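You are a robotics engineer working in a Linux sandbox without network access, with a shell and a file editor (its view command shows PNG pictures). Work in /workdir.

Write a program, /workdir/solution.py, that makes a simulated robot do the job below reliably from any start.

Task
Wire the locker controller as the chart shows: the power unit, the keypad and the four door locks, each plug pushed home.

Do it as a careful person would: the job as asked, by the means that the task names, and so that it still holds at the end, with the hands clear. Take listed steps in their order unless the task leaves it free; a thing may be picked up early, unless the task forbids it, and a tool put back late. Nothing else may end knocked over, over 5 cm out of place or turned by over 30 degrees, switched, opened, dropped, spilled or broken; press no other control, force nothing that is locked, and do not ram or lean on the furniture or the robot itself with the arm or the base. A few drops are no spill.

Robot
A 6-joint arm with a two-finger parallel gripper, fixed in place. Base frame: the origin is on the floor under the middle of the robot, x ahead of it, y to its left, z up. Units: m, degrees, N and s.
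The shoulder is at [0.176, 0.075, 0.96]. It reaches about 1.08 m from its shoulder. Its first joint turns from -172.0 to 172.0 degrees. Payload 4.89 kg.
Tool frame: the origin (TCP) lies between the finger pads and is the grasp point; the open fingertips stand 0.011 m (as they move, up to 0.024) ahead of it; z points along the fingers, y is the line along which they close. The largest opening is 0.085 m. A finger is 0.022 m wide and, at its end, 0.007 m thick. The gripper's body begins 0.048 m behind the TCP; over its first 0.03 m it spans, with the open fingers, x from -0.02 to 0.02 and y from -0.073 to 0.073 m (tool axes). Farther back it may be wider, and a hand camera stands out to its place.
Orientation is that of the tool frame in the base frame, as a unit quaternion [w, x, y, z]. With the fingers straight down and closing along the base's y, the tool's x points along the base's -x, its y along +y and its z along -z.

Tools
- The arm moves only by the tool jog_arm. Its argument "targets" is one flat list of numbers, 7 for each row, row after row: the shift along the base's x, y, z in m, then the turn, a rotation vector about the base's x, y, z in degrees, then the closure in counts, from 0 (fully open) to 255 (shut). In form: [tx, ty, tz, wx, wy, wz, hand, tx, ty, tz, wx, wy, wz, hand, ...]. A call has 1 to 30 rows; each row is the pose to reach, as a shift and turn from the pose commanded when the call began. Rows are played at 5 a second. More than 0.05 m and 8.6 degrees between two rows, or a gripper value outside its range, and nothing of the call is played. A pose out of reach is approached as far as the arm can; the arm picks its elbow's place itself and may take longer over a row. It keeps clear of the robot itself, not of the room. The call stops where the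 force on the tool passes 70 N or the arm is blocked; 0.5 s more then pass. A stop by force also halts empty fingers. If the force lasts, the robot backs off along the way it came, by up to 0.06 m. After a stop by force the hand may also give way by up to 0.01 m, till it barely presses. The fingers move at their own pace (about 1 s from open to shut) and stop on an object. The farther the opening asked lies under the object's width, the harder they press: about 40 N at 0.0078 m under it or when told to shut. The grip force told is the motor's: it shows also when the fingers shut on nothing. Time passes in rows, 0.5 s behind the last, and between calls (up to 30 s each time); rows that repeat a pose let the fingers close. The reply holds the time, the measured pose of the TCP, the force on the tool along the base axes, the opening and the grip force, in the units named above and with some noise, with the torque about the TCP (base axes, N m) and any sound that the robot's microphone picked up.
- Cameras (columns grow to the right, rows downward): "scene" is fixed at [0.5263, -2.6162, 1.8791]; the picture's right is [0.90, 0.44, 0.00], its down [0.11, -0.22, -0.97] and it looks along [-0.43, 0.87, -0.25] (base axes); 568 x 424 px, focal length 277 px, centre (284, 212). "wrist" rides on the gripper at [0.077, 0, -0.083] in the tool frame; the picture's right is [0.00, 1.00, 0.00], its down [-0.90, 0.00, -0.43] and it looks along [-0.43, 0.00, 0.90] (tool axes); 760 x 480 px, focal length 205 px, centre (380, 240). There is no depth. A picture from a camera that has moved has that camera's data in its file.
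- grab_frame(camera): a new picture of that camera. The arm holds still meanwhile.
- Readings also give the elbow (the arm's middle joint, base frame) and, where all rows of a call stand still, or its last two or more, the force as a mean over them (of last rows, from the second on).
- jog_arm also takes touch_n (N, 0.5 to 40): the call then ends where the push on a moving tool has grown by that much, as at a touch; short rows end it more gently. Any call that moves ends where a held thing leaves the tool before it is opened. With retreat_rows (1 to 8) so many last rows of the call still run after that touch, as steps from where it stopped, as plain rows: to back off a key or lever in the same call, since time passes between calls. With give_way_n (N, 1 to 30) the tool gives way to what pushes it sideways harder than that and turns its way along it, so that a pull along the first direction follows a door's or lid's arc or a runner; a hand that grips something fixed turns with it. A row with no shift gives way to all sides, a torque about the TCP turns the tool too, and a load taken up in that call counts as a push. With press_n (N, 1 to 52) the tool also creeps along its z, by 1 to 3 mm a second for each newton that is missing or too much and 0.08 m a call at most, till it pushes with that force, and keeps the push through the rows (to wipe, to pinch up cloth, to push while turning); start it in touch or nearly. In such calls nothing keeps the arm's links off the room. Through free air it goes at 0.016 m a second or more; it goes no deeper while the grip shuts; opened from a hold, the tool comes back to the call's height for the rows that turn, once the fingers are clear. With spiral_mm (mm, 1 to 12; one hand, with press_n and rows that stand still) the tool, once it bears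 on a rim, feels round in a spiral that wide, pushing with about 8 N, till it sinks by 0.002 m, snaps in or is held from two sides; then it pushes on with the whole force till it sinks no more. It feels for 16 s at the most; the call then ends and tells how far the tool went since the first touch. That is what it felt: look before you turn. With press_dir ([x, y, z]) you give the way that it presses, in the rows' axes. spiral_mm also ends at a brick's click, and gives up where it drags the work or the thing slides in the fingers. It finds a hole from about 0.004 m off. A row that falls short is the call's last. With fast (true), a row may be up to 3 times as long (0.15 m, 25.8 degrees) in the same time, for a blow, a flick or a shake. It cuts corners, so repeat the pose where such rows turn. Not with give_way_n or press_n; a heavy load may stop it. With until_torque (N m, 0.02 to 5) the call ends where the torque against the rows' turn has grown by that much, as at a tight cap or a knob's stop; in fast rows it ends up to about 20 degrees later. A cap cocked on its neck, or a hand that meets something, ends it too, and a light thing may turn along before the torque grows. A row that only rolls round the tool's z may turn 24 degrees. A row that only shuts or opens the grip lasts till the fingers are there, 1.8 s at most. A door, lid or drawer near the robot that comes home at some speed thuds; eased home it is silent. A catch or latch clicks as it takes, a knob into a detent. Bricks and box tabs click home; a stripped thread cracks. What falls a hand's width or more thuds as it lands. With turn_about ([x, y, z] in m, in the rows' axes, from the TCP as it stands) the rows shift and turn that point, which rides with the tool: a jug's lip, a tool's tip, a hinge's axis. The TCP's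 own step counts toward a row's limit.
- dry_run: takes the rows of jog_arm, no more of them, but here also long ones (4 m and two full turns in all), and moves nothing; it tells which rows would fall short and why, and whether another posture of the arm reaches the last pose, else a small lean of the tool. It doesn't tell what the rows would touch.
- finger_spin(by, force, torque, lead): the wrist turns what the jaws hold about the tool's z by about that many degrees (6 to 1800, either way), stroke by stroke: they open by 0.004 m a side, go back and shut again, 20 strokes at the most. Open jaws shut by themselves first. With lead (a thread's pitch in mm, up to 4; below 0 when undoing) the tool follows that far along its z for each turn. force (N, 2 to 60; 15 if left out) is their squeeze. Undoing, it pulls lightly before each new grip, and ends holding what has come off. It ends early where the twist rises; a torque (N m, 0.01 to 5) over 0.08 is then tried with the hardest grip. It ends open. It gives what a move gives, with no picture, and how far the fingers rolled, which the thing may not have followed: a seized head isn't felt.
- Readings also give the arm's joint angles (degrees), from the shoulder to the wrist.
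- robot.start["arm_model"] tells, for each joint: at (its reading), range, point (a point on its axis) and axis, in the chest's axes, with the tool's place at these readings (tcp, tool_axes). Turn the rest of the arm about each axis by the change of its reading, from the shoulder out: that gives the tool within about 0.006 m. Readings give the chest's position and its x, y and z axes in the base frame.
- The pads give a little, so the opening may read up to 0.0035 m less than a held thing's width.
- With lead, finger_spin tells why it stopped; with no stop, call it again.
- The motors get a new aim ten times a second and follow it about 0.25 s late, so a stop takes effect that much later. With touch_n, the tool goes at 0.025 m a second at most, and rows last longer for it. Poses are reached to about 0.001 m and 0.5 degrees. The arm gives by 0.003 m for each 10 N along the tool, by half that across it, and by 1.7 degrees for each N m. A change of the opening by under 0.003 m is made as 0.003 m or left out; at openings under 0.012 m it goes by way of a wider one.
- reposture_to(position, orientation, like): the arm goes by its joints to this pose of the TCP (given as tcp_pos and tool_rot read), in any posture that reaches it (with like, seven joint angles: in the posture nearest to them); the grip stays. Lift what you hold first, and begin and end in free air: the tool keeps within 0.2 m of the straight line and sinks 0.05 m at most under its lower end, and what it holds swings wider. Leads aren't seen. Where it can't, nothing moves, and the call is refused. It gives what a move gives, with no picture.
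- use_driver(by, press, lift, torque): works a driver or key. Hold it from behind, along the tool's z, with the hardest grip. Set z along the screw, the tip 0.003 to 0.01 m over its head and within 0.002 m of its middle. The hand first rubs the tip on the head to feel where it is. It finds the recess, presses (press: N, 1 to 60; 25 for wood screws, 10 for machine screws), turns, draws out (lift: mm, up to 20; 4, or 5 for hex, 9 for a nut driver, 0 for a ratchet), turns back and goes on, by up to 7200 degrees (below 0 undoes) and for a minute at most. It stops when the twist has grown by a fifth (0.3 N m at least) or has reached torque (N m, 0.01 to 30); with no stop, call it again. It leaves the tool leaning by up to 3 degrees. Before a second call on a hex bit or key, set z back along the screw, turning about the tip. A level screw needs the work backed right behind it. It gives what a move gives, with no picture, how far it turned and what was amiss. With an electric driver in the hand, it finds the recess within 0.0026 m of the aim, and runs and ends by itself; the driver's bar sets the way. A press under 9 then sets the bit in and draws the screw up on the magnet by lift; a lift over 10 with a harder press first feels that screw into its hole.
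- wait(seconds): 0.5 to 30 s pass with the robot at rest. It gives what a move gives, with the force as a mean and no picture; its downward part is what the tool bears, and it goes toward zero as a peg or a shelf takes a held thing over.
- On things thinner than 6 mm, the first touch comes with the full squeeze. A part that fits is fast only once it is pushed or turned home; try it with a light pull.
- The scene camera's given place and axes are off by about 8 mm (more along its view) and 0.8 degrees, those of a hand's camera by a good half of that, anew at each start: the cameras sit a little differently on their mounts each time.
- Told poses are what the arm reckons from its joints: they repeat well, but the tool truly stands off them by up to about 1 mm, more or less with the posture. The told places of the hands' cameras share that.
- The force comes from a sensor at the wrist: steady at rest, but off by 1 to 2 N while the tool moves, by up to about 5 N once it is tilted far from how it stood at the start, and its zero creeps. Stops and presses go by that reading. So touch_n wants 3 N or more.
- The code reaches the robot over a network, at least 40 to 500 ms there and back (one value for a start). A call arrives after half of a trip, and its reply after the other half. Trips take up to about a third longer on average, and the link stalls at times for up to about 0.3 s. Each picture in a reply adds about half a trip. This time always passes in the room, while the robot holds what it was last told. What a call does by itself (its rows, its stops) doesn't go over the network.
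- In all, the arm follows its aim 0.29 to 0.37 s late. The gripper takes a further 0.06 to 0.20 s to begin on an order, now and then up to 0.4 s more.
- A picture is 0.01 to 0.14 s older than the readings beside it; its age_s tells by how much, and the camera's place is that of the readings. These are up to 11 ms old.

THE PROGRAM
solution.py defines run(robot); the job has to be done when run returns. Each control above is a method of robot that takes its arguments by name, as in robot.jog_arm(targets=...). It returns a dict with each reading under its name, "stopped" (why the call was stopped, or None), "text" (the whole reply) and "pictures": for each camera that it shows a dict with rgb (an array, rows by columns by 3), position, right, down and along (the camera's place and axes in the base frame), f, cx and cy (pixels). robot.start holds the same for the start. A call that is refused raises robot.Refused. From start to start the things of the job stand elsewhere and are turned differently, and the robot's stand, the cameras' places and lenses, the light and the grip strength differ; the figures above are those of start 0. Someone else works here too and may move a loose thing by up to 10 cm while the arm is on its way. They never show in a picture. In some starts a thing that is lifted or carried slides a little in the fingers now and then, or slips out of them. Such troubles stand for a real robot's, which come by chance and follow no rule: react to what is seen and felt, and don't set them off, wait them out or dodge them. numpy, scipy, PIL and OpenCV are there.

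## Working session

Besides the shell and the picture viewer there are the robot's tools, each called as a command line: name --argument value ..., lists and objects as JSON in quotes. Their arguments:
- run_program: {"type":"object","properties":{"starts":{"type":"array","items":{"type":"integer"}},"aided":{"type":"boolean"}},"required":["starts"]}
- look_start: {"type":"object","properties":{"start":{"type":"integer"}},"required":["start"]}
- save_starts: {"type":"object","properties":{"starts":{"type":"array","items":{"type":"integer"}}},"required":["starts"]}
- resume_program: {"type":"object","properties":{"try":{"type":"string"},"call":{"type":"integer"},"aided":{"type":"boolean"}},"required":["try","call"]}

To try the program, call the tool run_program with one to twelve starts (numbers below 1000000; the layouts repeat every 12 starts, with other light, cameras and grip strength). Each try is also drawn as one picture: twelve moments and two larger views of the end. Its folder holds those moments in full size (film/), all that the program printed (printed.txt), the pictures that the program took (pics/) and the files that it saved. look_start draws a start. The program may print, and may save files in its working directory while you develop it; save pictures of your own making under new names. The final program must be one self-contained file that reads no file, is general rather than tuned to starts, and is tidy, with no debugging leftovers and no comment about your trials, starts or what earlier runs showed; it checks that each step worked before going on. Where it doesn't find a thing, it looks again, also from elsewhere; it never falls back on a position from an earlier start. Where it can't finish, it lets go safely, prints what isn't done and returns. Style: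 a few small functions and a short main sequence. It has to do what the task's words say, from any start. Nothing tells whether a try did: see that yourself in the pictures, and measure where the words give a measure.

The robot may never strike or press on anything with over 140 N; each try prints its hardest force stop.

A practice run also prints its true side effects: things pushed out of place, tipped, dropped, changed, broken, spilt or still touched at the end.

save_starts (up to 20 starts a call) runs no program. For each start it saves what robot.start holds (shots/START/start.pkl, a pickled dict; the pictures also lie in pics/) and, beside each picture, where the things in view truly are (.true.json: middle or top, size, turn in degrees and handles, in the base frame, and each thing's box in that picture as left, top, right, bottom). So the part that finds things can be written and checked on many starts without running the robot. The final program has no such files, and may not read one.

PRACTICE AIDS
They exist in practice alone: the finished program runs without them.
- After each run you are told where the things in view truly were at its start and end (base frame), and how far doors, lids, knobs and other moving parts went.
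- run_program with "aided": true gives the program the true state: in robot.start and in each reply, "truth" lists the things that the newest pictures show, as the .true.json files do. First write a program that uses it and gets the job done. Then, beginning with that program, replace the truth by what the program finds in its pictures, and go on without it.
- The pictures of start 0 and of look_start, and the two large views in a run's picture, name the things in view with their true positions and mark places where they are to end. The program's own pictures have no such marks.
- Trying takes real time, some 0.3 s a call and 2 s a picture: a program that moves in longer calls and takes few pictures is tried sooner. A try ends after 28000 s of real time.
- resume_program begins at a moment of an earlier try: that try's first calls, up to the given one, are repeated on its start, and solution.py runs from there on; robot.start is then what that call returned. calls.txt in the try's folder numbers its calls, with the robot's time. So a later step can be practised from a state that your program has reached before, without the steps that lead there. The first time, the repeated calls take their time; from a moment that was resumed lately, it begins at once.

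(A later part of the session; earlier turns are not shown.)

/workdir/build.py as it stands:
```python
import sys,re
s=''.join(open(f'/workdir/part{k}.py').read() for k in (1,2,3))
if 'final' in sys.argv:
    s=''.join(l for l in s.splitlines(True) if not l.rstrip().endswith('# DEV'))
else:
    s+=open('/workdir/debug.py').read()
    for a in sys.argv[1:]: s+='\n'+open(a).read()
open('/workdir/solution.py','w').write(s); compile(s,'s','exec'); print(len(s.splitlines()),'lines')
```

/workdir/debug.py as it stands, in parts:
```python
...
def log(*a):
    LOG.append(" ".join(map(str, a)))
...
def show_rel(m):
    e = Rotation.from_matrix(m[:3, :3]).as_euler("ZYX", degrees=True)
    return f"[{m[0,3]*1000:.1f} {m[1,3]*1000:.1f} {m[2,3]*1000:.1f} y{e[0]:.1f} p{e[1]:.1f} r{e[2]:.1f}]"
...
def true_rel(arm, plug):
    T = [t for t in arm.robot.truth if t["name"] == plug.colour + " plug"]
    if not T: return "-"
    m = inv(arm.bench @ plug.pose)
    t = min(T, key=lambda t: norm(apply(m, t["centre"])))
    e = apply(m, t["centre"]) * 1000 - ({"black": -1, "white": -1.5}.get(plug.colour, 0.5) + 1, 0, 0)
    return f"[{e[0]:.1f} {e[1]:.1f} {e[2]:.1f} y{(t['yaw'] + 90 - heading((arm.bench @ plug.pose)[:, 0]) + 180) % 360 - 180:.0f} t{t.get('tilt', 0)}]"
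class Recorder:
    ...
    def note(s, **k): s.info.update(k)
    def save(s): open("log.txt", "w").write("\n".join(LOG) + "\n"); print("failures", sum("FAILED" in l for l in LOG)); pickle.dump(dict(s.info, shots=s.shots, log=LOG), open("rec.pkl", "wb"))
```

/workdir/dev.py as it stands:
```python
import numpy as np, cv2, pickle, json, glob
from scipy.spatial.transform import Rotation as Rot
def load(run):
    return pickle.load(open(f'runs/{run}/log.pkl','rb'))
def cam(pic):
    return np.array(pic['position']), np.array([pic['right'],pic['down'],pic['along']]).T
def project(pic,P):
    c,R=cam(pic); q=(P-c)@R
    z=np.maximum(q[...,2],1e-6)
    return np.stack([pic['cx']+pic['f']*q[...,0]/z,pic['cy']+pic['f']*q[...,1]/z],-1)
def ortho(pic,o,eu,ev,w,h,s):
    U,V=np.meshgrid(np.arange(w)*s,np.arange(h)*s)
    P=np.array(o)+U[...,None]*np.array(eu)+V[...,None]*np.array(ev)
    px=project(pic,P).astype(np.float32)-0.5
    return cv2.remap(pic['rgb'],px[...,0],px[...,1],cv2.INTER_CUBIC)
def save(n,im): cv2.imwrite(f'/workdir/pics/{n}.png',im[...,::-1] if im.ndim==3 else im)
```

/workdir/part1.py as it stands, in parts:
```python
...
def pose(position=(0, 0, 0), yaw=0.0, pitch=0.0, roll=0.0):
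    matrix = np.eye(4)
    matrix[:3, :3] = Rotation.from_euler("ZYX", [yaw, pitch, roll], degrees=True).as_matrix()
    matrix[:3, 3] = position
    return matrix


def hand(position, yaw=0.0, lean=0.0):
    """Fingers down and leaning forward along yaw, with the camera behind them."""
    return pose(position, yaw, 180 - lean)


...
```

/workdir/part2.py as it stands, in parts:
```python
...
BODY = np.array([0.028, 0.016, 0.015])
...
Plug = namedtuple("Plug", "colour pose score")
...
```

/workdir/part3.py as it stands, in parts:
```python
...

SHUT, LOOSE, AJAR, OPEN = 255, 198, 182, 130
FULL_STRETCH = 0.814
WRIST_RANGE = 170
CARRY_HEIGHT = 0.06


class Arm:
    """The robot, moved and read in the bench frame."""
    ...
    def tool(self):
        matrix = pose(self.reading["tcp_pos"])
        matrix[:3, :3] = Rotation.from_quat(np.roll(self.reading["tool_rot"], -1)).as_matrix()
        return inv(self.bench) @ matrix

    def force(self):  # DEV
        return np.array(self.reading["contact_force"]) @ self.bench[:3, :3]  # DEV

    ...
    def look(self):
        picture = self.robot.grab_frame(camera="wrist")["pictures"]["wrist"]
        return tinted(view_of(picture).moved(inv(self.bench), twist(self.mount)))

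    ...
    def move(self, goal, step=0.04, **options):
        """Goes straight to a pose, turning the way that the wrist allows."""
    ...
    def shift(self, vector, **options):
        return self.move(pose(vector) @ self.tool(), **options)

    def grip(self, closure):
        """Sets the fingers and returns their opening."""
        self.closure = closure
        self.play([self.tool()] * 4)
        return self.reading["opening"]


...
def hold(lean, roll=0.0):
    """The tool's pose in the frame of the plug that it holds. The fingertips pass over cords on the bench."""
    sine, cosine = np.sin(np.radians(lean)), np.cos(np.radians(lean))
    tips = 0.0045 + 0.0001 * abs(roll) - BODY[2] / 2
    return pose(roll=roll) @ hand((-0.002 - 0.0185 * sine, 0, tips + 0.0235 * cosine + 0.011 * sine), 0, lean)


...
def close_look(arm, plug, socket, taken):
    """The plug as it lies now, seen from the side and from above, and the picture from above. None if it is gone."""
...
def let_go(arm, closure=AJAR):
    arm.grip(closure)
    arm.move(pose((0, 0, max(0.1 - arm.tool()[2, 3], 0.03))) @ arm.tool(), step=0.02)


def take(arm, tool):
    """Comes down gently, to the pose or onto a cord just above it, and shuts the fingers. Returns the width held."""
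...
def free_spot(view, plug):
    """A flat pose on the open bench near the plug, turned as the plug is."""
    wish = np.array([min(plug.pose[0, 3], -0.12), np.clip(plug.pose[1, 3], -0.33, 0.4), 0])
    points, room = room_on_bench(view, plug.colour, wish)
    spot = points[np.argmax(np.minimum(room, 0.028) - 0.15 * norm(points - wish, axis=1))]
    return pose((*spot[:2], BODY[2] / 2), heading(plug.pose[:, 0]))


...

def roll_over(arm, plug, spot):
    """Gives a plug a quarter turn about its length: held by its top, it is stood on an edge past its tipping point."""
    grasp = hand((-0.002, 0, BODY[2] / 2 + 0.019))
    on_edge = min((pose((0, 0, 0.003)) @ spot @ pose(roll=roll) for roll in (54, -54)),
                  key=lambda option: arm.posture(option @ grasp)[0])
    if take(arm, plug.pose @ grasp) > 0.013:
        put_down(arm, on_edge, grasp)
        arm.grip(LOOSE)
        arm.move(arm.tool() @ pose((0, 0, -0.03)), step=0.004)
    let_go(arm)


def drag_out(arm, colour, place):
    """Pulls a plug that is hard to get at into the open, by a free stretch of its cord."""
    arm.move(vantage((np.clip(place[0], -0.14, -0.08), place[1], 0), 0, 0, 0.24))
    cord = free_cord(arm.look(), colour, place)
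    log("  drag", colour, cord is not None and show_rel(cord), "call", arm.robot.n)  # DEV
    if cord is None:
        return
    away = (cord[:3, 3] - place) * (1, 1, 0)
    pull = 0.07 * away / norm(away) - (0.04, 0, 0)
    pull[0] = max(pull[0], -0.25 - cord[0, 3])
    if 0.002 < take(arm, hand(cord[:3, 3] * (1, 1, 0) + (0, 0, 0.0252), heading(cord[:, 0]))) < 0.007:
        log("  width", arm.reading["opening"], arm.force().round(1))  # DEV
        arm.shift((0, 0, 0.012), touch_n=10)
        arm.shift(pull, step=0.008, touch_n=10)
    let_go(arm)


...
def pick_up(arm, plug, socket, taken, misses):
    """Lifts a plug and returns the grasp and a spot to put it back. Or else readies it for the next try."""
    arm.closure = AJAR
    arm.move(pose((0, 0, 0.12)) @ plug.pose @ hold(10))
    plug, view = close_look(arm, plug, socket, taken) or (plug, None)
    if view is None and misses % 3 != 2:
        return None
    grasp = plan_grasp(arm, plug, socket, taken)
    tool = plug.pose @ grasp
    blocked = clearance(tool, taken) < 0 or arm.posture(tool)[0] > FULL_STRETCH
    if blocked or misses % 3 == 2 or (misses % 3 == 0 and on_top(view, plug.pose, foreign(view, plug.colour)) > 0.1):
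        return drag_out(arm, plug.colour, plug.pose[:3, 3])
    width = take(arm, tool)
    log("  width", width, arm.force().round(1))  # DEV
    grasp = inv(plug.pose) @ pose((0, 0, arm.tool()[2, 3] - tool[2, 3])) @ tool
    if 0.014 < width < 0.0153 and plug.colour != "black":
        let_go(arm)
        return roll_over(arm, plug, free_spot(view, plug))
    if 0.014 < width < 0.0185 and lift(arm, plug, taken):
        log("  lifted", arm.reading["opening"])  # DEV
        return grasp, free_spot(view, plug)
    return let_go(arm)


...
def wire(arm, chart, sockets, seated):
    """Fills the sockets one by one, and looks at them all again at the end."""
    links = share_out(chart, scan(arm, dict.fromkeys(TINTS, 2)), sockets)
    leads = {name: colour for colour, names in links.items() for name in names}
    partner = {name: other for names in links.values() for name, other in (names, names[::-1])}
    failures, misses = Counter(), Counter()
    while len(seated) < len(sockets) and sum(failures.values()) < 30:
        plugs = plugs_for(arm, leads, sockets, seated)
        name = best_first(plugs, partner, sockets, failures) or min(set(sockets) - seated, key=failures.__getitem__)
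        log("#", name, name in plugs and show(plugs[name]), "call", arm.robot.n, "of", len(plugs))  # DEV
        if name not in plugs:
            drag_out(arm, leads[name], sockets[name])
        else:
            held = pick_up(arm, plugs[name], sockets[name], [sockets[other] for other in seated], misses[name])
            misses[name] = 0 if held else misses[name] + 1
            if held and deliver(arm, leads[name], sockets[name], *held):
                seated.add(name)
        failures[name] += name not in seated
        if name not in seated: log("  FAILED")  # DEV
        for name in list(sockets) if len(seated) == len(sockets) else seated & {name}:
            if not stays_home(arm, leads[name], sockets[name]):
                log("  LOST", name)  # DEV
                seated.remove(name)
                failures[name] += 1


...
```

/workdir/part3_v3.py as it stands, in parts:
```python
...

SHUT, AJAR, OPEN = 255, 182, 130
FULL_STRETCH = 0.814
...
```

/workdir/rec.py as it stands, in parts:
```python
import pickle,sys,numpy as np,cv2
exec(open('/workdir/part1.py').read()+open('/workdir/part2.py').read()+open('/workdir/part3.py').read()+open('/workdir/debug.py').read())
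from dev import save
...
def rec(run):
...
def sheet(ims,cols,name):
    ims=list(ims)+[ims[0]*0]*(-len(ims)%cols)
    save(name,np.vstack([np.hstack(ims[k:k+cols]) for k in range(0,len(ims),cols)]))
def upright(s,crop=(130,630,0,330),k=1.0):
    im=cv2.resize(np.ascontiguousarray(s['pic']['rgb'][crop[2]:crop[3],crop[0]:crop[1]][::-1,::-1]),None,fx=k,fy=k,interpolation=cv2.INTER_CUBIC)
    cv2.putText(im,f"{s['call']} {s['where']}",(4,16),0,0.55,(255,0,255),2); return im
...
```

```bash
cd /workdir && export OMP_NUM_THREADS=1 && python3 - <<'E'
import pickle,numpy as np
R=pickle.load(open('runs/013_start14/rec.pkl','rb'))
open('ctx.py','w').write(f"BENCH=np.array({R['bench'].tolist()})\nMOUNT=np.array({R['mount'].tolist()})\nSOCK={{k:np.array(v) for k,v in {({k:v.tolist() for k,v in R['sockets'].items()})}.items()}}\n")
E
cat > x2.py <<'E'
def run(robot):
    robot = Recorder(robot)
    arm = Arm(robot); arm.bench, arm.mount = BENCH, MOUNT
    def see(t):
        arm.look(); log("  ", t, arm.reading["opening"], arm.force().round(1), show_rel(arm.tool() @ inv(grasp)), "truth", true_rel(arm, Plug("red", spot, 1)))
    try:
        robot.note(bench=arm.bench, mount=arm.mount, sockets=SOCK)
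        plug = Plug("red", pose((-0.1784, 0.0483, 0.0075), -89), 1)
        spot = plug.pose
        grasp = hand((-0.002, 0, BODY[2] / 2 + 0.019))
        log("#")
        take(arm, plug.pose @ grasp); see("taken")
        on_edge = pose((0, 0, 0.003)) @ spot @ pose(roll=54)
        arm.shift((0, 0, 0.02))
        arm.move(pose((0, 0, 0.02)) @ on_edge @ grasp, touch_n=15); see("rolled")
        arm.move(on_edge @ grasp, step=0.004, touch_n=8); see("down")
        arm.grip(LOOSE); see("loose")
        for k in range(4):
            arm.move(arm.tool() @ pose((0, 0, -0.002)), step=0.004); see("back")
        arm.move(arm.tool() @ pose((0, 0, -0.02)), step=0.004); see("back")
    finally:
        robot.save()
E
python3 build.py ctx.py x2.py
```

```text
1014 lines
```

resume_program --try "013_start14" --call 40 --aided true

```text
start 14: the program ran to its end; ended at 111 s after 22 calls; force stops 0; side effects: none; picture: runs/014_start14/film.png
truly, at the start (base frame, m): black lead middle [0.645, 0.34, 0.743]; black plug middle [0.52, 0.477, 0.747], turned 42.0 degrees; black plug middle [0.768, 0.201, 0.747], turned -138.0 degrees; white lead middle [0.925, -0.021, 0.743]; white plug middle [0.783, 0.098, 0.747], turned 50.0 degrees; white plug middle [1.066, -0.141, 0.747], turned -130.0 degrees; red lead middle [0.513, 0.277, 0.743]; red plug middle [0.377, 0.407, 0.747], turned 46.0 degrees; red plug middle [0.647, 0.147, 0.747], turned -134.0 degrees; yellow lead middle [0.422, 0.33, 0.743]; yellow plug middle [0.301, 0.474, 0.747], turned 43.0 degrees; yellow plug middle [0.558, 0.2, 0.747], turned -137.0 degrees; green lead middle [0.814, 0.013, 0.743]; green plug middle [0.704, 0.166, 0.747], turned 40.0 degrees; green plug middle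 [0.943, -0.123, 0.747], turned -140.0 degrees; blue lead middle [0.882, -0.108, 0.743]
truly, at the end (base frame, m): black lead middle [0.645, 0.34, 0.743]; black plug middle [0.768, 0.201, 0.747], turned -138.0 degrees; white lead middle [0.925, -0.021, 0.743]; red lead middle [0.515, 0.279, 0.743]; red plug middle [0.652, 0.151, 0.747], turned -134.0 degrees; yellow lead middle [0.422, 0.33, 0.743]; yellow plug middle [0.558, 0.2, 0.747], turned -137.0 degrees; green lead middle [0.814, 0.013, 0.743]; green plug middle [0.704, 0.166, 0.747], turned 40.0 degrees
failures 0
```

```bash
cd /workdir && export OMP_NUM_THREADS=1 && cat runs/014_start14/log.txt | cut -c1-170; python3 - <<'E'
from rec import *
R=rec('014_start14'); sheet([upright(s,(310,450,180,300),2.4) for s in R['shots']],5,'v')
E
```

```text
#
  take [0.2 0.2 0.2 y0.3 p0.0 r0.0]
   taken 0.016 [ 0.  -0.8  0.6] [-178.2 48.4 7.4 y-89.3 p0.0 r0.0] truth [0.3 0.5 -0.1 y-1 t90]
   rolled 0.016 [ 4.9  0.  -0.2] [-178.8 48.1 30.4 y-88.7 p0.2 r53.4] truth [1.0 -0.3 22.9 y0 t90]
   down 0.016 [ 4.9 -0.1  0. ] [-178.4 48.1 11.2 y-89.2 p-0.2 r54.4] truth [1.0 -0.3 2.9 y0 t90]
   loose 0.0188 [5.4 0.9 2.5] [-178.1 48.1 11.7 y-89.2 p-0.1 r54.4] truth [1.2 6.8 -1.1 y0 t90]
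   back 0.0188 [ 5.6 -0.1  1.1] [-179.7 48.1 12.1 y-89.2 p-0.2 r54.4] truth [1.2 6.8 -1.1 y0 t90]
   back 0.0188 [ 5.4 -0.4 -0.4] [-182.0 48.3 13.0 y-89.2 p-0.2 r54.4] truth [1.2 6.8 -1.1 y0 t90]
   back 0.0188 [ 4.7 -0.4 -0.6] [-183.2 47.8 14.1 y-89.2 p-0.2 r54.4] truth [1.2 6.8 -1.1 y0 t90]
   back 0.0188 [ 5.7 -0.2 -1. ] [-184.9 48.8 15.9 y-89.2 p-0.2 r54.4] truth [1.2 6.8 -1.1 y0 t90]
   back 0.0188 [ 5.9  0.1 -0.7] [-200.9 48.0 26.8 y-89.2 p-0.2 r54.4] truth [1.2 6.8 -1.1 y0 t90]
```

View /workdir/pics/v.png

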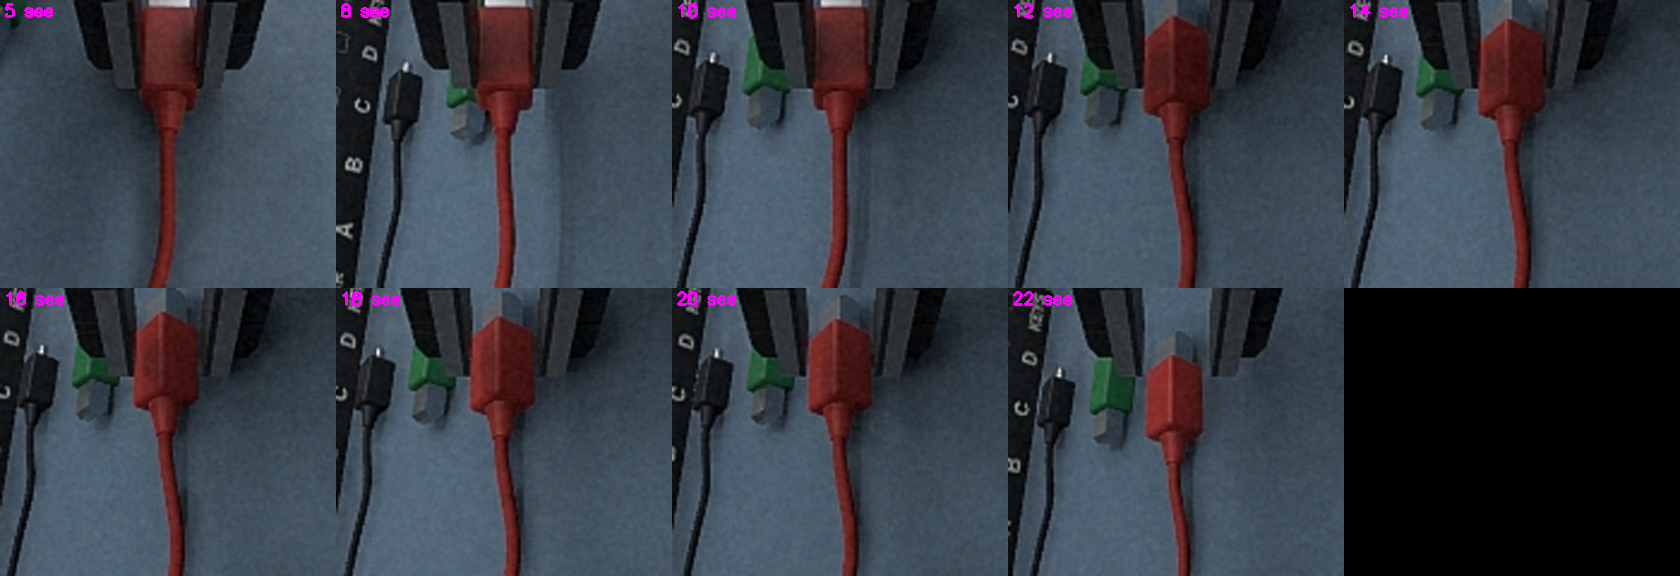

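```bash
cd /workdir && export OMP_NUM_THREADS=1 && cat > mkctx.py <<'E'
import pickle,numpy as np,sys
R=pickle.load(open(f'runs/{sys.argv[1]}/rec.pkl','rb'))
open('ctx.py','w').write(f"BENCH=np.array({R['bench'].tolist()})\nMOUNT=np.array({R['mount'].tolist()})\nSOCK={{k:np.array(v) for k,v in {({k:v.tolist() for k,v in R['sockets'].items()})}.items()}}\n")
E
python3 mkctx.py 012_start16
cat > x2.py <<'E'
ROLLS = (54, 54)
def run(robot):
    robot = Recorder(robot)
    arm = Arm(robot); arm.bench, arm.mount = BENCH, MOUNT
    def see(t):
        arm.look(); log("  ", t, arm.reading["opening"], arm.force().round(1), show_rel(arm.tool() @ inv(grasp)), "truth", true_rel(arm, Plug("red", spot, 1)))
    try:
        robot.note(bench=arm.bench, mount=arm.mount, sockets=SOCK)
        plug = Plug("red", pose((-0.1725, 0.0511, 0.0075), -104.2), 1)
        for roll in ROLLS + (0,):
            arm.closure = AJAR
            arm.move(pose((0, 0, 0.12)) @ plug.pose @ hold(10)); arm.look()
            plug, view = close_look(arm, plug, SOCK["D"], [])
            spot = plug.pose
            grasp = hand((-0.002, 0, BODY[2] / 2 + 0.018))
            log("#", roll)
            take(arm, plug.pose @ grasp); see("taken")
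            if not roll: break
            on_edge = pose((0, 0, 0.003)) @ spot @ pose(roll=roll)
            arm.shift((0, 0, 0.02))
            arm.move(pose((0, 0, 0.02)) @ on_edge @ grasp, touch_n=15)
            arm.move(on_edge @ grasp, step=0.004, touch_n=8); see("down")
            arm.grip(LOOSE); see("loose")
            arm.move(arm.tool() @ pose((0, 0, -0.03)), step=0.004); see("back")
            let_go(arm)
    finally:
        robot.save()
E
python3 build.py ctx.py x2.py
```

```text
1019 lines
```

resume_program --try "012_start16" --call 378 --aided true

```text
start 16: the program ran to its end; ended at 905 s after 65 calls; force stops 0; side effects: bank red lead b is still touched; picture: runs/015_start16/film.png
truly, at the start (base frame, m): black lead middle [0.603, 0.325, 0.743]; black plug middle [0.467, 0.452, 0.747], turned 47.0 degrees; black plug middle [0.737, 0.197, 0.747], turned -133.0 degrees; white lead middle [0.917, -0.001, 0.743]; white plug middle [1.051, -0.13, 0.747], turned -134.0 degrees; red lead middle [0.561, 0.221, 0.743]; red plug middle [0.399, 0.317, 0.747], turned 59.0 degrees; red plug middle [0.72, 0.123, 0.747], turned -121.0 degrees; yellow lead middle [0.406, 0.292, 0.743]; yellow plug middle [0.302, 0.448, 0.747], turned 35.0 degrees; yellow plug middle [0.519, 0.142, 0.747], turned -145.0 degrees; green lead middle [0.806, 0.059, 0.743]; green plug middle [0.663, 0.18, 0.747], turned 50.0 degrees; green plug middle [0.949, -0.062, 0.747], turned -128.0 degrees; blue lead middle [0.883, -0.155, 0.743]; blue plug middle [0.733, -0.042, 0.747], turned 53.0 degrees
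truly, at the end (base frame, m): black lead middle [0.544, 0.325, 0.761]; black plug middle [0.69, 0.266, 0.772], turned -46.0 degrees; white lead middle [0.892, -0.023, 0.762]; white plug middle [0.831, 0.123, 0.772], turned -43.0 degrees; red lead middle [0.543, 0.26, 0.745]; red plug middle [0.634, 0.119, 0.748], turned -127.0 degrees; yellow lead middle [0.464, 0.272, 0.748]; yellow plug middle [0.521, 0.141, 0.747], turned -121.0 degrees; green lead middle [0.75, 0.093, 0.755]; green plug middle [0.72, 0.238, 0.772], turned -44.0 degrees; wiring chart middle [0.851, 0.439, 0.873], turned -44.0 degrees
failures 0
```

```bash
cd /workdir && export OMP_NUM_THREADS=1 && grep -v plan runs/015_start16/log.txt | cut -c1-170; python3 - <<'E'
from rec import *
R=rec('015_start16'); sheet([upright(s,(230,530,60,300),1.1) for s in R['shots'] if s['where'] in('see','run')],4,'v')
E
```

```text
  look ['red(-173,51,-103d s0.89)'] ['red(-173,51,-105d s0.79)']
  both red(-173,51,-104d s0.59) [-172.7 50.8 0.0 y-104.4 p0.0 r0.0] 0.0 truth [-0.2 -0.1 1.5 y32 t90]
# 54
  take [0.1 0.1 0.0 y0.4 p-0.3 r0.2]
   taken 0.0154 [0.8 0.  0.3] [-172.7 50.7 7.5 y-104.8 p-0.3 r-0.2] truth [-0.2 -0.1 1.5 y135 t90]
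   down 0.0147 [ 1.9 -0.6  1.3] [-172.6 51.1 11.5 y-104.5 p0.1 r54.1] truth [-0.7 -0.9 4.5 y-180 t90]
   loose 0.0189 [ 3.4 -1.3 -0.3] [-171.9 51.0 12.4 y-104.5 p-0.0 r54.3] truth [-0.2 -0.1 4.5 y171 t92]
   back 0.0189 [ 1.8 -0.6 -3.4] [-196.1 56.9 27.3 y-104.5 p-0.1 r53.8] truth [5.9 10.2 1.5 y39 t90]
  look ['red(-164,42,-105d s0.84)'] ['red(-164,43,74d s0.62)']
  look ['red(-164,42,-105d s0.70)'] ['red(-164,42,-106d s0.62)']
  look ['red(-164,43,-105d s0.83)'] ['red(-164,43,-106d s0.73)']
  both red(-164,42,-106d s0.57) [-163.7 42.4 0.0 y-106.0 p0.0 r0.0] 0.0 truth [0.1 -0.5 1.5 y41 t90]
# 54
  take [-0.2 -0.2 0.1 y0.0 p-0.1 r-0.1]
   taken 0.0147 [-0.   0.1  0.1] [-163.9 42.3 7.4 y-106.0 p-0.1 r0.1] truth [0.1 -0.5 1.5 y-153 t90]
   down 0.0147 [ 2.1 -1.  -0.8] [-164.0 42.1 11.5 y-105.5 p0.0 r54.1] truth [-0.4 -1.3 5.5 y-179 t90]
   loose 0.0189 [ 1.8 -0.6 -0.7] [-164.1 42.1 11.1 y-105.7 p0.0 r54.2] truth [3.6 7.9 1.5 y44 t90]
   back 0.0189 [ 2.3 -1.3 -3.8] [-187.2 48.2 28.5 y-105.6 p-0.0 r54.1] truth [3.6 7.9 1.5 y44 t90]
  look ['red(-156,37,-104d s0.87)'] ['red(-157,37,-104d s0.72)']
  both red(-157,37,-105d s0.59) [-156.7 36.7 0.0 y-104.9 p0.0 r0.0] 0.0 truth [-0.0 -0.5 1.5 y43 t90]
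# 0
  take [0.0 0.1 -0.1 y0.1 p0.1 r-0.2]
   taken 0.0147 [ 0.2  0.6 -0.1] [-156.5 36.7 7.6 y-105.0 p0.1 r0.2] truth [-0.0 -0.5 1.5 y22 t90]
```

View /workdir/pics/v.png

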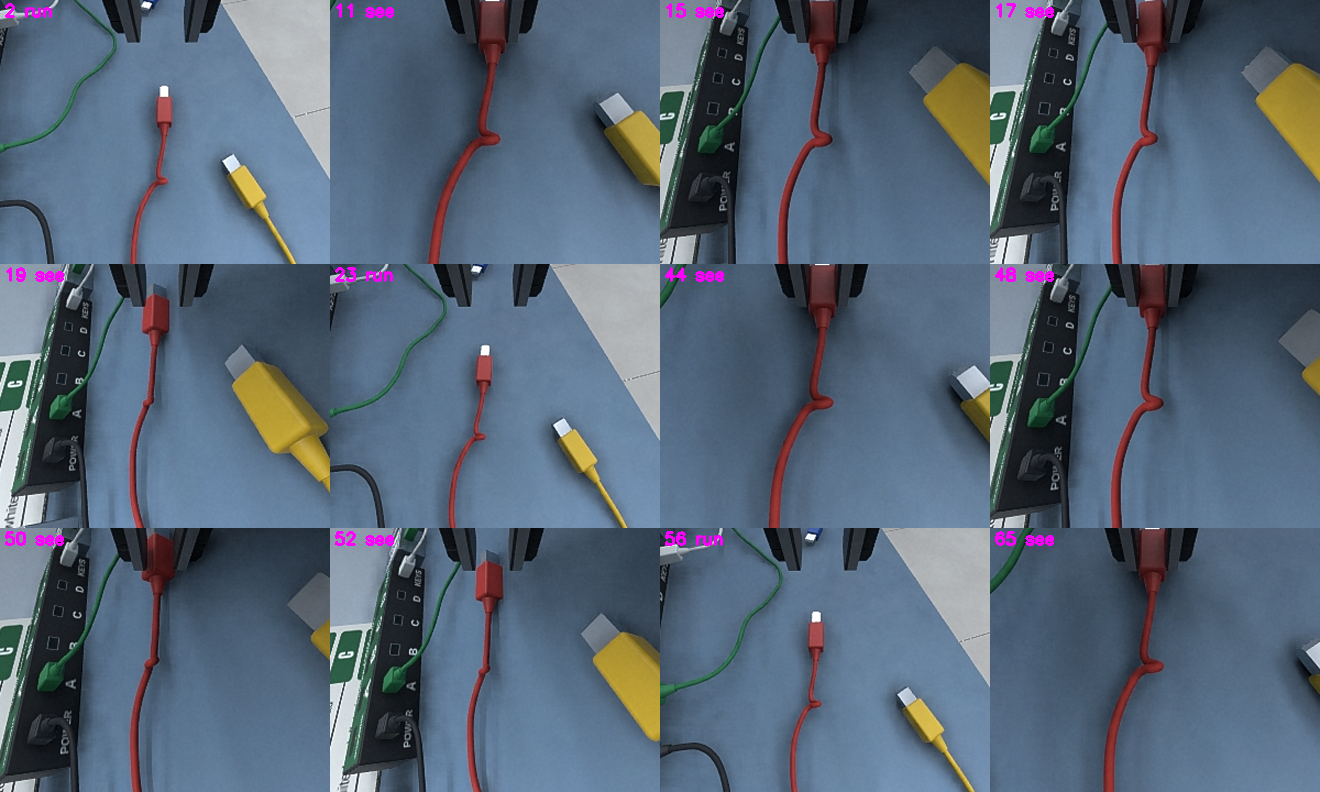

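```bash
cd /workdir && sed -i 's/^ROLLS = .*/ROLLS = (-54, -54)/' x2.py && python3 build.py ctx.py x2.py
```

```text
1019 lines
```

resume_program --try "012_start16" --call 378 --aided true

```text
start 16: the program ran to its end; ended at 886 s after 57 calls; force stops 0; side effects: bank red lead b is still touched; picture: runs/016_start16/film.png
truly, at the start (base frame, m): black lead middle [0.603, 0.325, 0.743]; black plug middle [0.467, 0.452, 0.747], turned 47.0 degrees; black plug middle [0.737, 0.197, 0.747], turned -133.0 degrees; white lead middle [0.917, -0.001, 0.743]; white plug middle [1.051, -0.13, 0.747], turned -134.0 degrees; red lead middle [0.561, 0.221, 0.743]; red plug middle [0.399, 0.317, 0.747], turned 59.0 degrees; red plug middle [0.72, 0.123, 0.747], turned -121.0 degrees; yellow lead middle [0.406, 0.292, 0.743]; yellow plug middle [0.302, 0.448, 0.747], turned 35.0 degrees; yellow plug middle [0.519, 0.142, 0.747], turned -145.0 degrees; green lead middle [0.806, 0.059, 0.743]; green plug middle [0.663, 0.18, 0.747], turned 50.0 degrees; green plug middle [0.949, -0.062, 0.747], turned -128.0 degrees; blue lead middle [0.883, -0.155, 0.743]; blue plug middle [0.733, -0.042, 0.747], turned 53.0 degrees
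truly, at the end (base frame, m): black lead middle [0.544, 0.325, 0.761]; black plug middle [0.69, 0.266, 0.772], turned -46.0 degrees; white lead middle [0.892, -0.023, 0.762]; white plug middle [0.831, 0.123, 0.772], turned -43.0 degrees; red lead middle [0.532, 0.258, 0.745]; red plug middle [0.603, 0.108, 0.748], turned -102.0 degrees; yellow lead middle [0.464, 0.272, 0.748]; yellow plug middle [0.521, 0.141, 0.747], turned -121.0 degrees; green lead middle [0.75, 0.094, 0.754]; green plug middle [0.72, 0.238, 0.772], turned -45.0 degrees; green plug middle [0.893, 0.065, 0.772], turned -46.0 degrees; blue lead middle [0.83, -0.093, 0.75]; wiring chart middle [0.851, 0.439, 0.873], turned -44.0 degrees
failures 0
```

```bash
cd /workdir && export OMP_NUM_THREADS=1 && grep -v plan runs/016_start16/log.txt | cut -c1-170
```

```text
  look ['red(-172,51,-103d s0.88)'] ['red(-172,51,-105d s0.78)']
  both red(-172,51,-104d s0.57) [-172.3 51.0 0.0 y-104.4 p0.0 r0.0] 0.0 truth [0.1 -0.4 1.5 y32 t90]
# -54
  take [0.7 0.1 0.8 y-0.4 p-0.4 r0.0]
   taken 0.0147 [0.4 0.4 0.1] [-172.0 51.5 6.8 y-104.0 p-0.3 r-0.1] truth [0.1 -0.4 1.5 y146 t90]
   down 0.0147 [-4.2 -2.1  2.8] [-172.6 50.8 11.3 y-104.5 p0.1 r-53.9] truth [1.1 1.3 5.5 y-1 t90]
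   loose 0.0189 [-4.9 -3.   1.2] [-172.9 51.0 11.9 y-104.5 p0.2 r-54.0] truth [1.0 -0.9 4.5 y0 t90]
   back 0.0189 [-2.9 -3.  -1.7] [-148.8 44.9 27.0 y-104.4 p0.2 r-53.8] truth [1.9 -7.3 1.5 y80 t90]
  look ['red(-179,51,-107d s0.84)'] ['red(-180,51,-109d s0.74)']
  both red(-179,51,-108d s0.54) [-179.4 50.7 0.0 y-108.0 p0.0 r0.0] 0.0 truth [-0.2 -0.4 1.5 y84 t90]
# -54
  take [0.3 0.3 -0.3 y0.0 p-0.1 r0.4]
   taken 0.0147 [0.2 0.4 0.5] [-179.1 50.7 6.9 y-108.0 p-0.0 r-0.3] truth [-0.2 -0.4 1.5 y84 t90]
   down 0.0147 [-2.  -3.1  0.8] [-179.1 50.2 11.3 y-108.0 p-0.0 r-54.0] truth [-0.2 1.8 5.5 y0 t90]
   loose 0.0189 [-3.9 -3.2  1.2] [-179.2 50.2 11.0 y-108.0 p-0.0 r-54.4] truth [2.0 -7.1 1.5 y86 t90]
   back 0.0189 [-3.5 -3.6 -1.8] [-156.9 43.2 27.9 y-108.0 p-0.0 r-54.4] truth [2.0 -7.1 1.5 y86 t90]
  look ['red(-186,51,-109d s0.83)'] ['red(-186,51,-112d s0.74)']
  both red(-186,50,-111d s0.52) [-186.1 50.5 0.0 y-110.7 p0.0 r0.0] 0.0 truth [-0.2 -0.7 1.5 y89 t90]
# 0
  take [-0.6 -0.8 0.1 y-0.4 p0.0 r-0.0]
   taken 0.0147 [ 0.1  0.5 -0.1] [-187.0 50.3 7.4 y-110.3 p0.0 r0.0] truth [-0.2 -0.7 1.5 y54 t90]
```

```bash
cd /workdir && cat > x2.py <<'E'
def run(robot):
    robot = Recorder(robot)
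    arm = Arm(robot); arm.bench, arm.mount = BENCH, MOUNT
    def see(t):
        arm.look(); log("  ", t, arm.reading["opening"], arm.force().round(1), show_rel(arm.tool() @ inv(grasp)), "truth", true_rel(arm, Plug("red", spot, 1)))
    try:
        robot.note(bench=arm.bench, mount=arm.mount, sockets=SOCK)
        plug = Plug("red", pose((-0.1725, 0.0511, 0.0075), -104.2), 1)
        for roll in (0, 54, -54, None):
            arm.closure = AJAR
            arm.move(pose((0, 0, 0.12)) @ plug.pose @ hold(10)); arm.look()
            plug, view = close_look(arm, plug, SOCK["D"], [])
            spot = pose((*plug.pose[:2, 3], 0.0075), -90)
            grasp = hold(0)
            log("#", roll)
            take(arm, plug.pose @ grasp); see("taken")
            if roll is None or arm.reading["opening"] > 0.0156: break
            on_edge = pose((0, 0, 0.014)) @ spot @ pose(roll=roll)
            arm.move(pose((0, 0.06, 0.16)) @ spot @ grasp)
            arm.move(pose((0, 0.06, 0.16)) @ on_edge @ grasp)
            arm.move(on_edge @ grasp); see("down")
            arm.grip(AJAR); see("loose")
            arm.move(arm.tool() @ pose((0, 0, -0.03)), step=0.004)
            let_go(arm)
    finally:
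        robot.save()
E
python3 build.py ctx.py x2.py
```

```text
1018 lines
```

resume_program --try "012_start16" --call 378 --aided true

```text
start 16: the program ran to its end; ended at 915 s after 73 calls; force stops 0; side effects: bank red lead b is still touched; picture: runs/017_start16/film.png
truly, at the start (base frame, m): black lead middle [0.603, 0.325, 0.743]; black plug middle [0.467, 0.452, 0.747], turned 47.0 degrees; black plug middle [0.737, 0.197, 0.747], turned -133.0 degrees; white lead middle [0.917, -0.001, 0.743]; white plug middle [1.051, -0.13, 0.747], turned -134.0 degrees; red lead middle [0.561, 0.221, 0.743]; red plug middle [0.399, 0.317, 0.747], turned 59.0 degrees; red plug middle [0.72, 0.123, 0.747], turned -121.0 degrees; yellow lead middle [0.406, 0.292, 0.743]; yellow plug middle [0.302, 0.448, 0.747], turned 35.0 degrees; yellow plug middle [0.519, 0.142, 0.747], turned -145.0 degrees; green lead middle [0.806, 0.059, 0.743]; green plug middle [0.663, 0.18, 0.747], turned 50.0 degrees; green plug middle [0.949, -0.062, 0.747], turned -128.0 degrees; blue lead middle [0.883, -0.155, 0.743]; blue plug middle [0.733, -0.042, 0.747], turned 53.0 degrees
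truly, at the end (base frame, m): black lead middle [0.544, 0.325, 0.761]; black plug middle [0.69, 0.266, 0.772], turned -46.0 degrees; white lead middle [0.892, -0.023, 0.762]; white plug middle [0.831, 0.123, 0.772], turned -43.0 degrees; red lead middle [0.511, 0.242, 0.745]; red plug middle [0.617, 0.105, 0.748], turned 41.0 degrees; yellow lead middle [0.464, 0.272, 0.749]; yellow plug middle [0.521, 0.141, 0.747], turned -121.0 degrees; green lead middle [0.751, 0.093, 0.754]; green plug middle [0.72, 0.238, 0.772], turned -45.0 degrees; wiring chart middle [0.851, 0.439, 0.873], turned -44.0 degrees
failures 0
```

```bash
cd /workdir && export OMP_NUM_THREADS=1 && grep -v "plan\|look\|take " runs/017_start16/log.txt | cut -c1-170
```

```text
  both red(-172,51,-104d s0.55) [-172.3 50.6 0.0 y-103.9 p0.0 r0.0] 0.0 truth [-0.3 -0.5 1.5 y32 t90]
# 0
   taken 0.0147 [ 0.6  0.4 -0.1] [-172.3 50.8 7.8 y-104.0 p-0.2 r-0.0] truth [-0.5 -0.8 1.5 y166 t90]
   down 0.0147 [-0.4  0.5 -0.2] [-172.0 50.5 22.0 y-89.8 p0.2 r0.4] truth [0.2 -0.1 15.5 y-141 t90]
   loose 0.024 [-0.1  0.5  0.2] [-171.9 50.6 22.1 y-89.8 p0.2 r0.4] truth [3.1 -5.7 1.5 y18 t90]
  both red(-177,47,-102d s0.57) [-177.3 46.7 0.0 y-102.5 p0.0 r0.0] 0.0 truth [-0.6 -0.6 1.5 y31 t90]
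# 54
   taken 0.0147 [0.6 0.3 0.2] [-176.9 46.4 7.7 y-102.1 p0.1 r0.1] truth [-0.1 -0.0 1.5 y14 t90]
   down 0.0147 [ 1.3 -0.6 -4.2] [-176.9 46.3 21.6 y-90.0 p0.0 r54.1] truth [-0.8 -0.8 14.5 y-180 t90]
   loose 0.024 [ 1.5 -0.4 -4.2] [-177.0 46.4 21.7 y-90.0 p0.0 r54.1] truth [6.3 9.2 1.5 y31 t90]
  both red(-168,40,-95d s0.57) [-167.7 40.2 0.0 y-95.1 p0.0 r0.0] 0.0 truth [-0.2 -0.4 1.5 y36 t90]
# -54
   taken 0.0147 [0.6 0.3 0.4] [-167.6 40.2 7.2 y-95.1 p0.2 r0.1] truth [-0.2 -0.5 1.5 y55 t90]
   down 0.0147 [-3.  -3.  -0.2] [-168.4 40.8 21.6 y-90.0 p0.1 r-53.8] truth [-0.9 0.2 15.5 y0 t90]
   loose 0.0237 [-3.7 -3.5 -0.3] [-168.6 40.9 21.4 y-90.1 p0.1 r-53.7] truth [0.5 -11.1 1.5 y26 t90]
  both red(-178,39,-95d s0.53) [-178.2 39.2 0.0 y-95.1 p0.0 r0.0] 0.0 truth [-0.5 -0.4 1.5 y31 t90]
# None
   taken 0.0154 [0.3 0.7 0.1] [-178.7 39.1 7.4 y-95.0 p-0.0 r-0.1] truth [0.2 -1.2 1.5 y177 t90]
```

```bash
cd /workdir && export OMP_NUM_THREADS=1 && python3 - <<'E'
s=open('part3.py').read()
a=s.index('def roll_over('); b=s.index('def drag_out')
s=s[:a]+s[b:]
s=s.replace("SHUT, LOOSE, AJAR, OPEN = 255, 198, 182, 130","SHUT, AJAR, OPEN = 255, 182, 130")
s=s.replace('''    if 0.014 < width < 0.0153 and plug.colour != "black":
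        let_go(arm)
        return roll_over(arm, plug, free_spot(view, plug))
''','')
s=s.replace("sum(failures.values()) < 30:","sum(failures.values()) < BUDGET:").replace("CARRY_HEIGHT = 0.06\n","CARRY_HEIGHT = 0.06\nBUDGET = 30\nBUDGET = 14  # DEV\n")
open('part3.py','w').write(s)
E
python3 build.py
```

```text
974 lines
```

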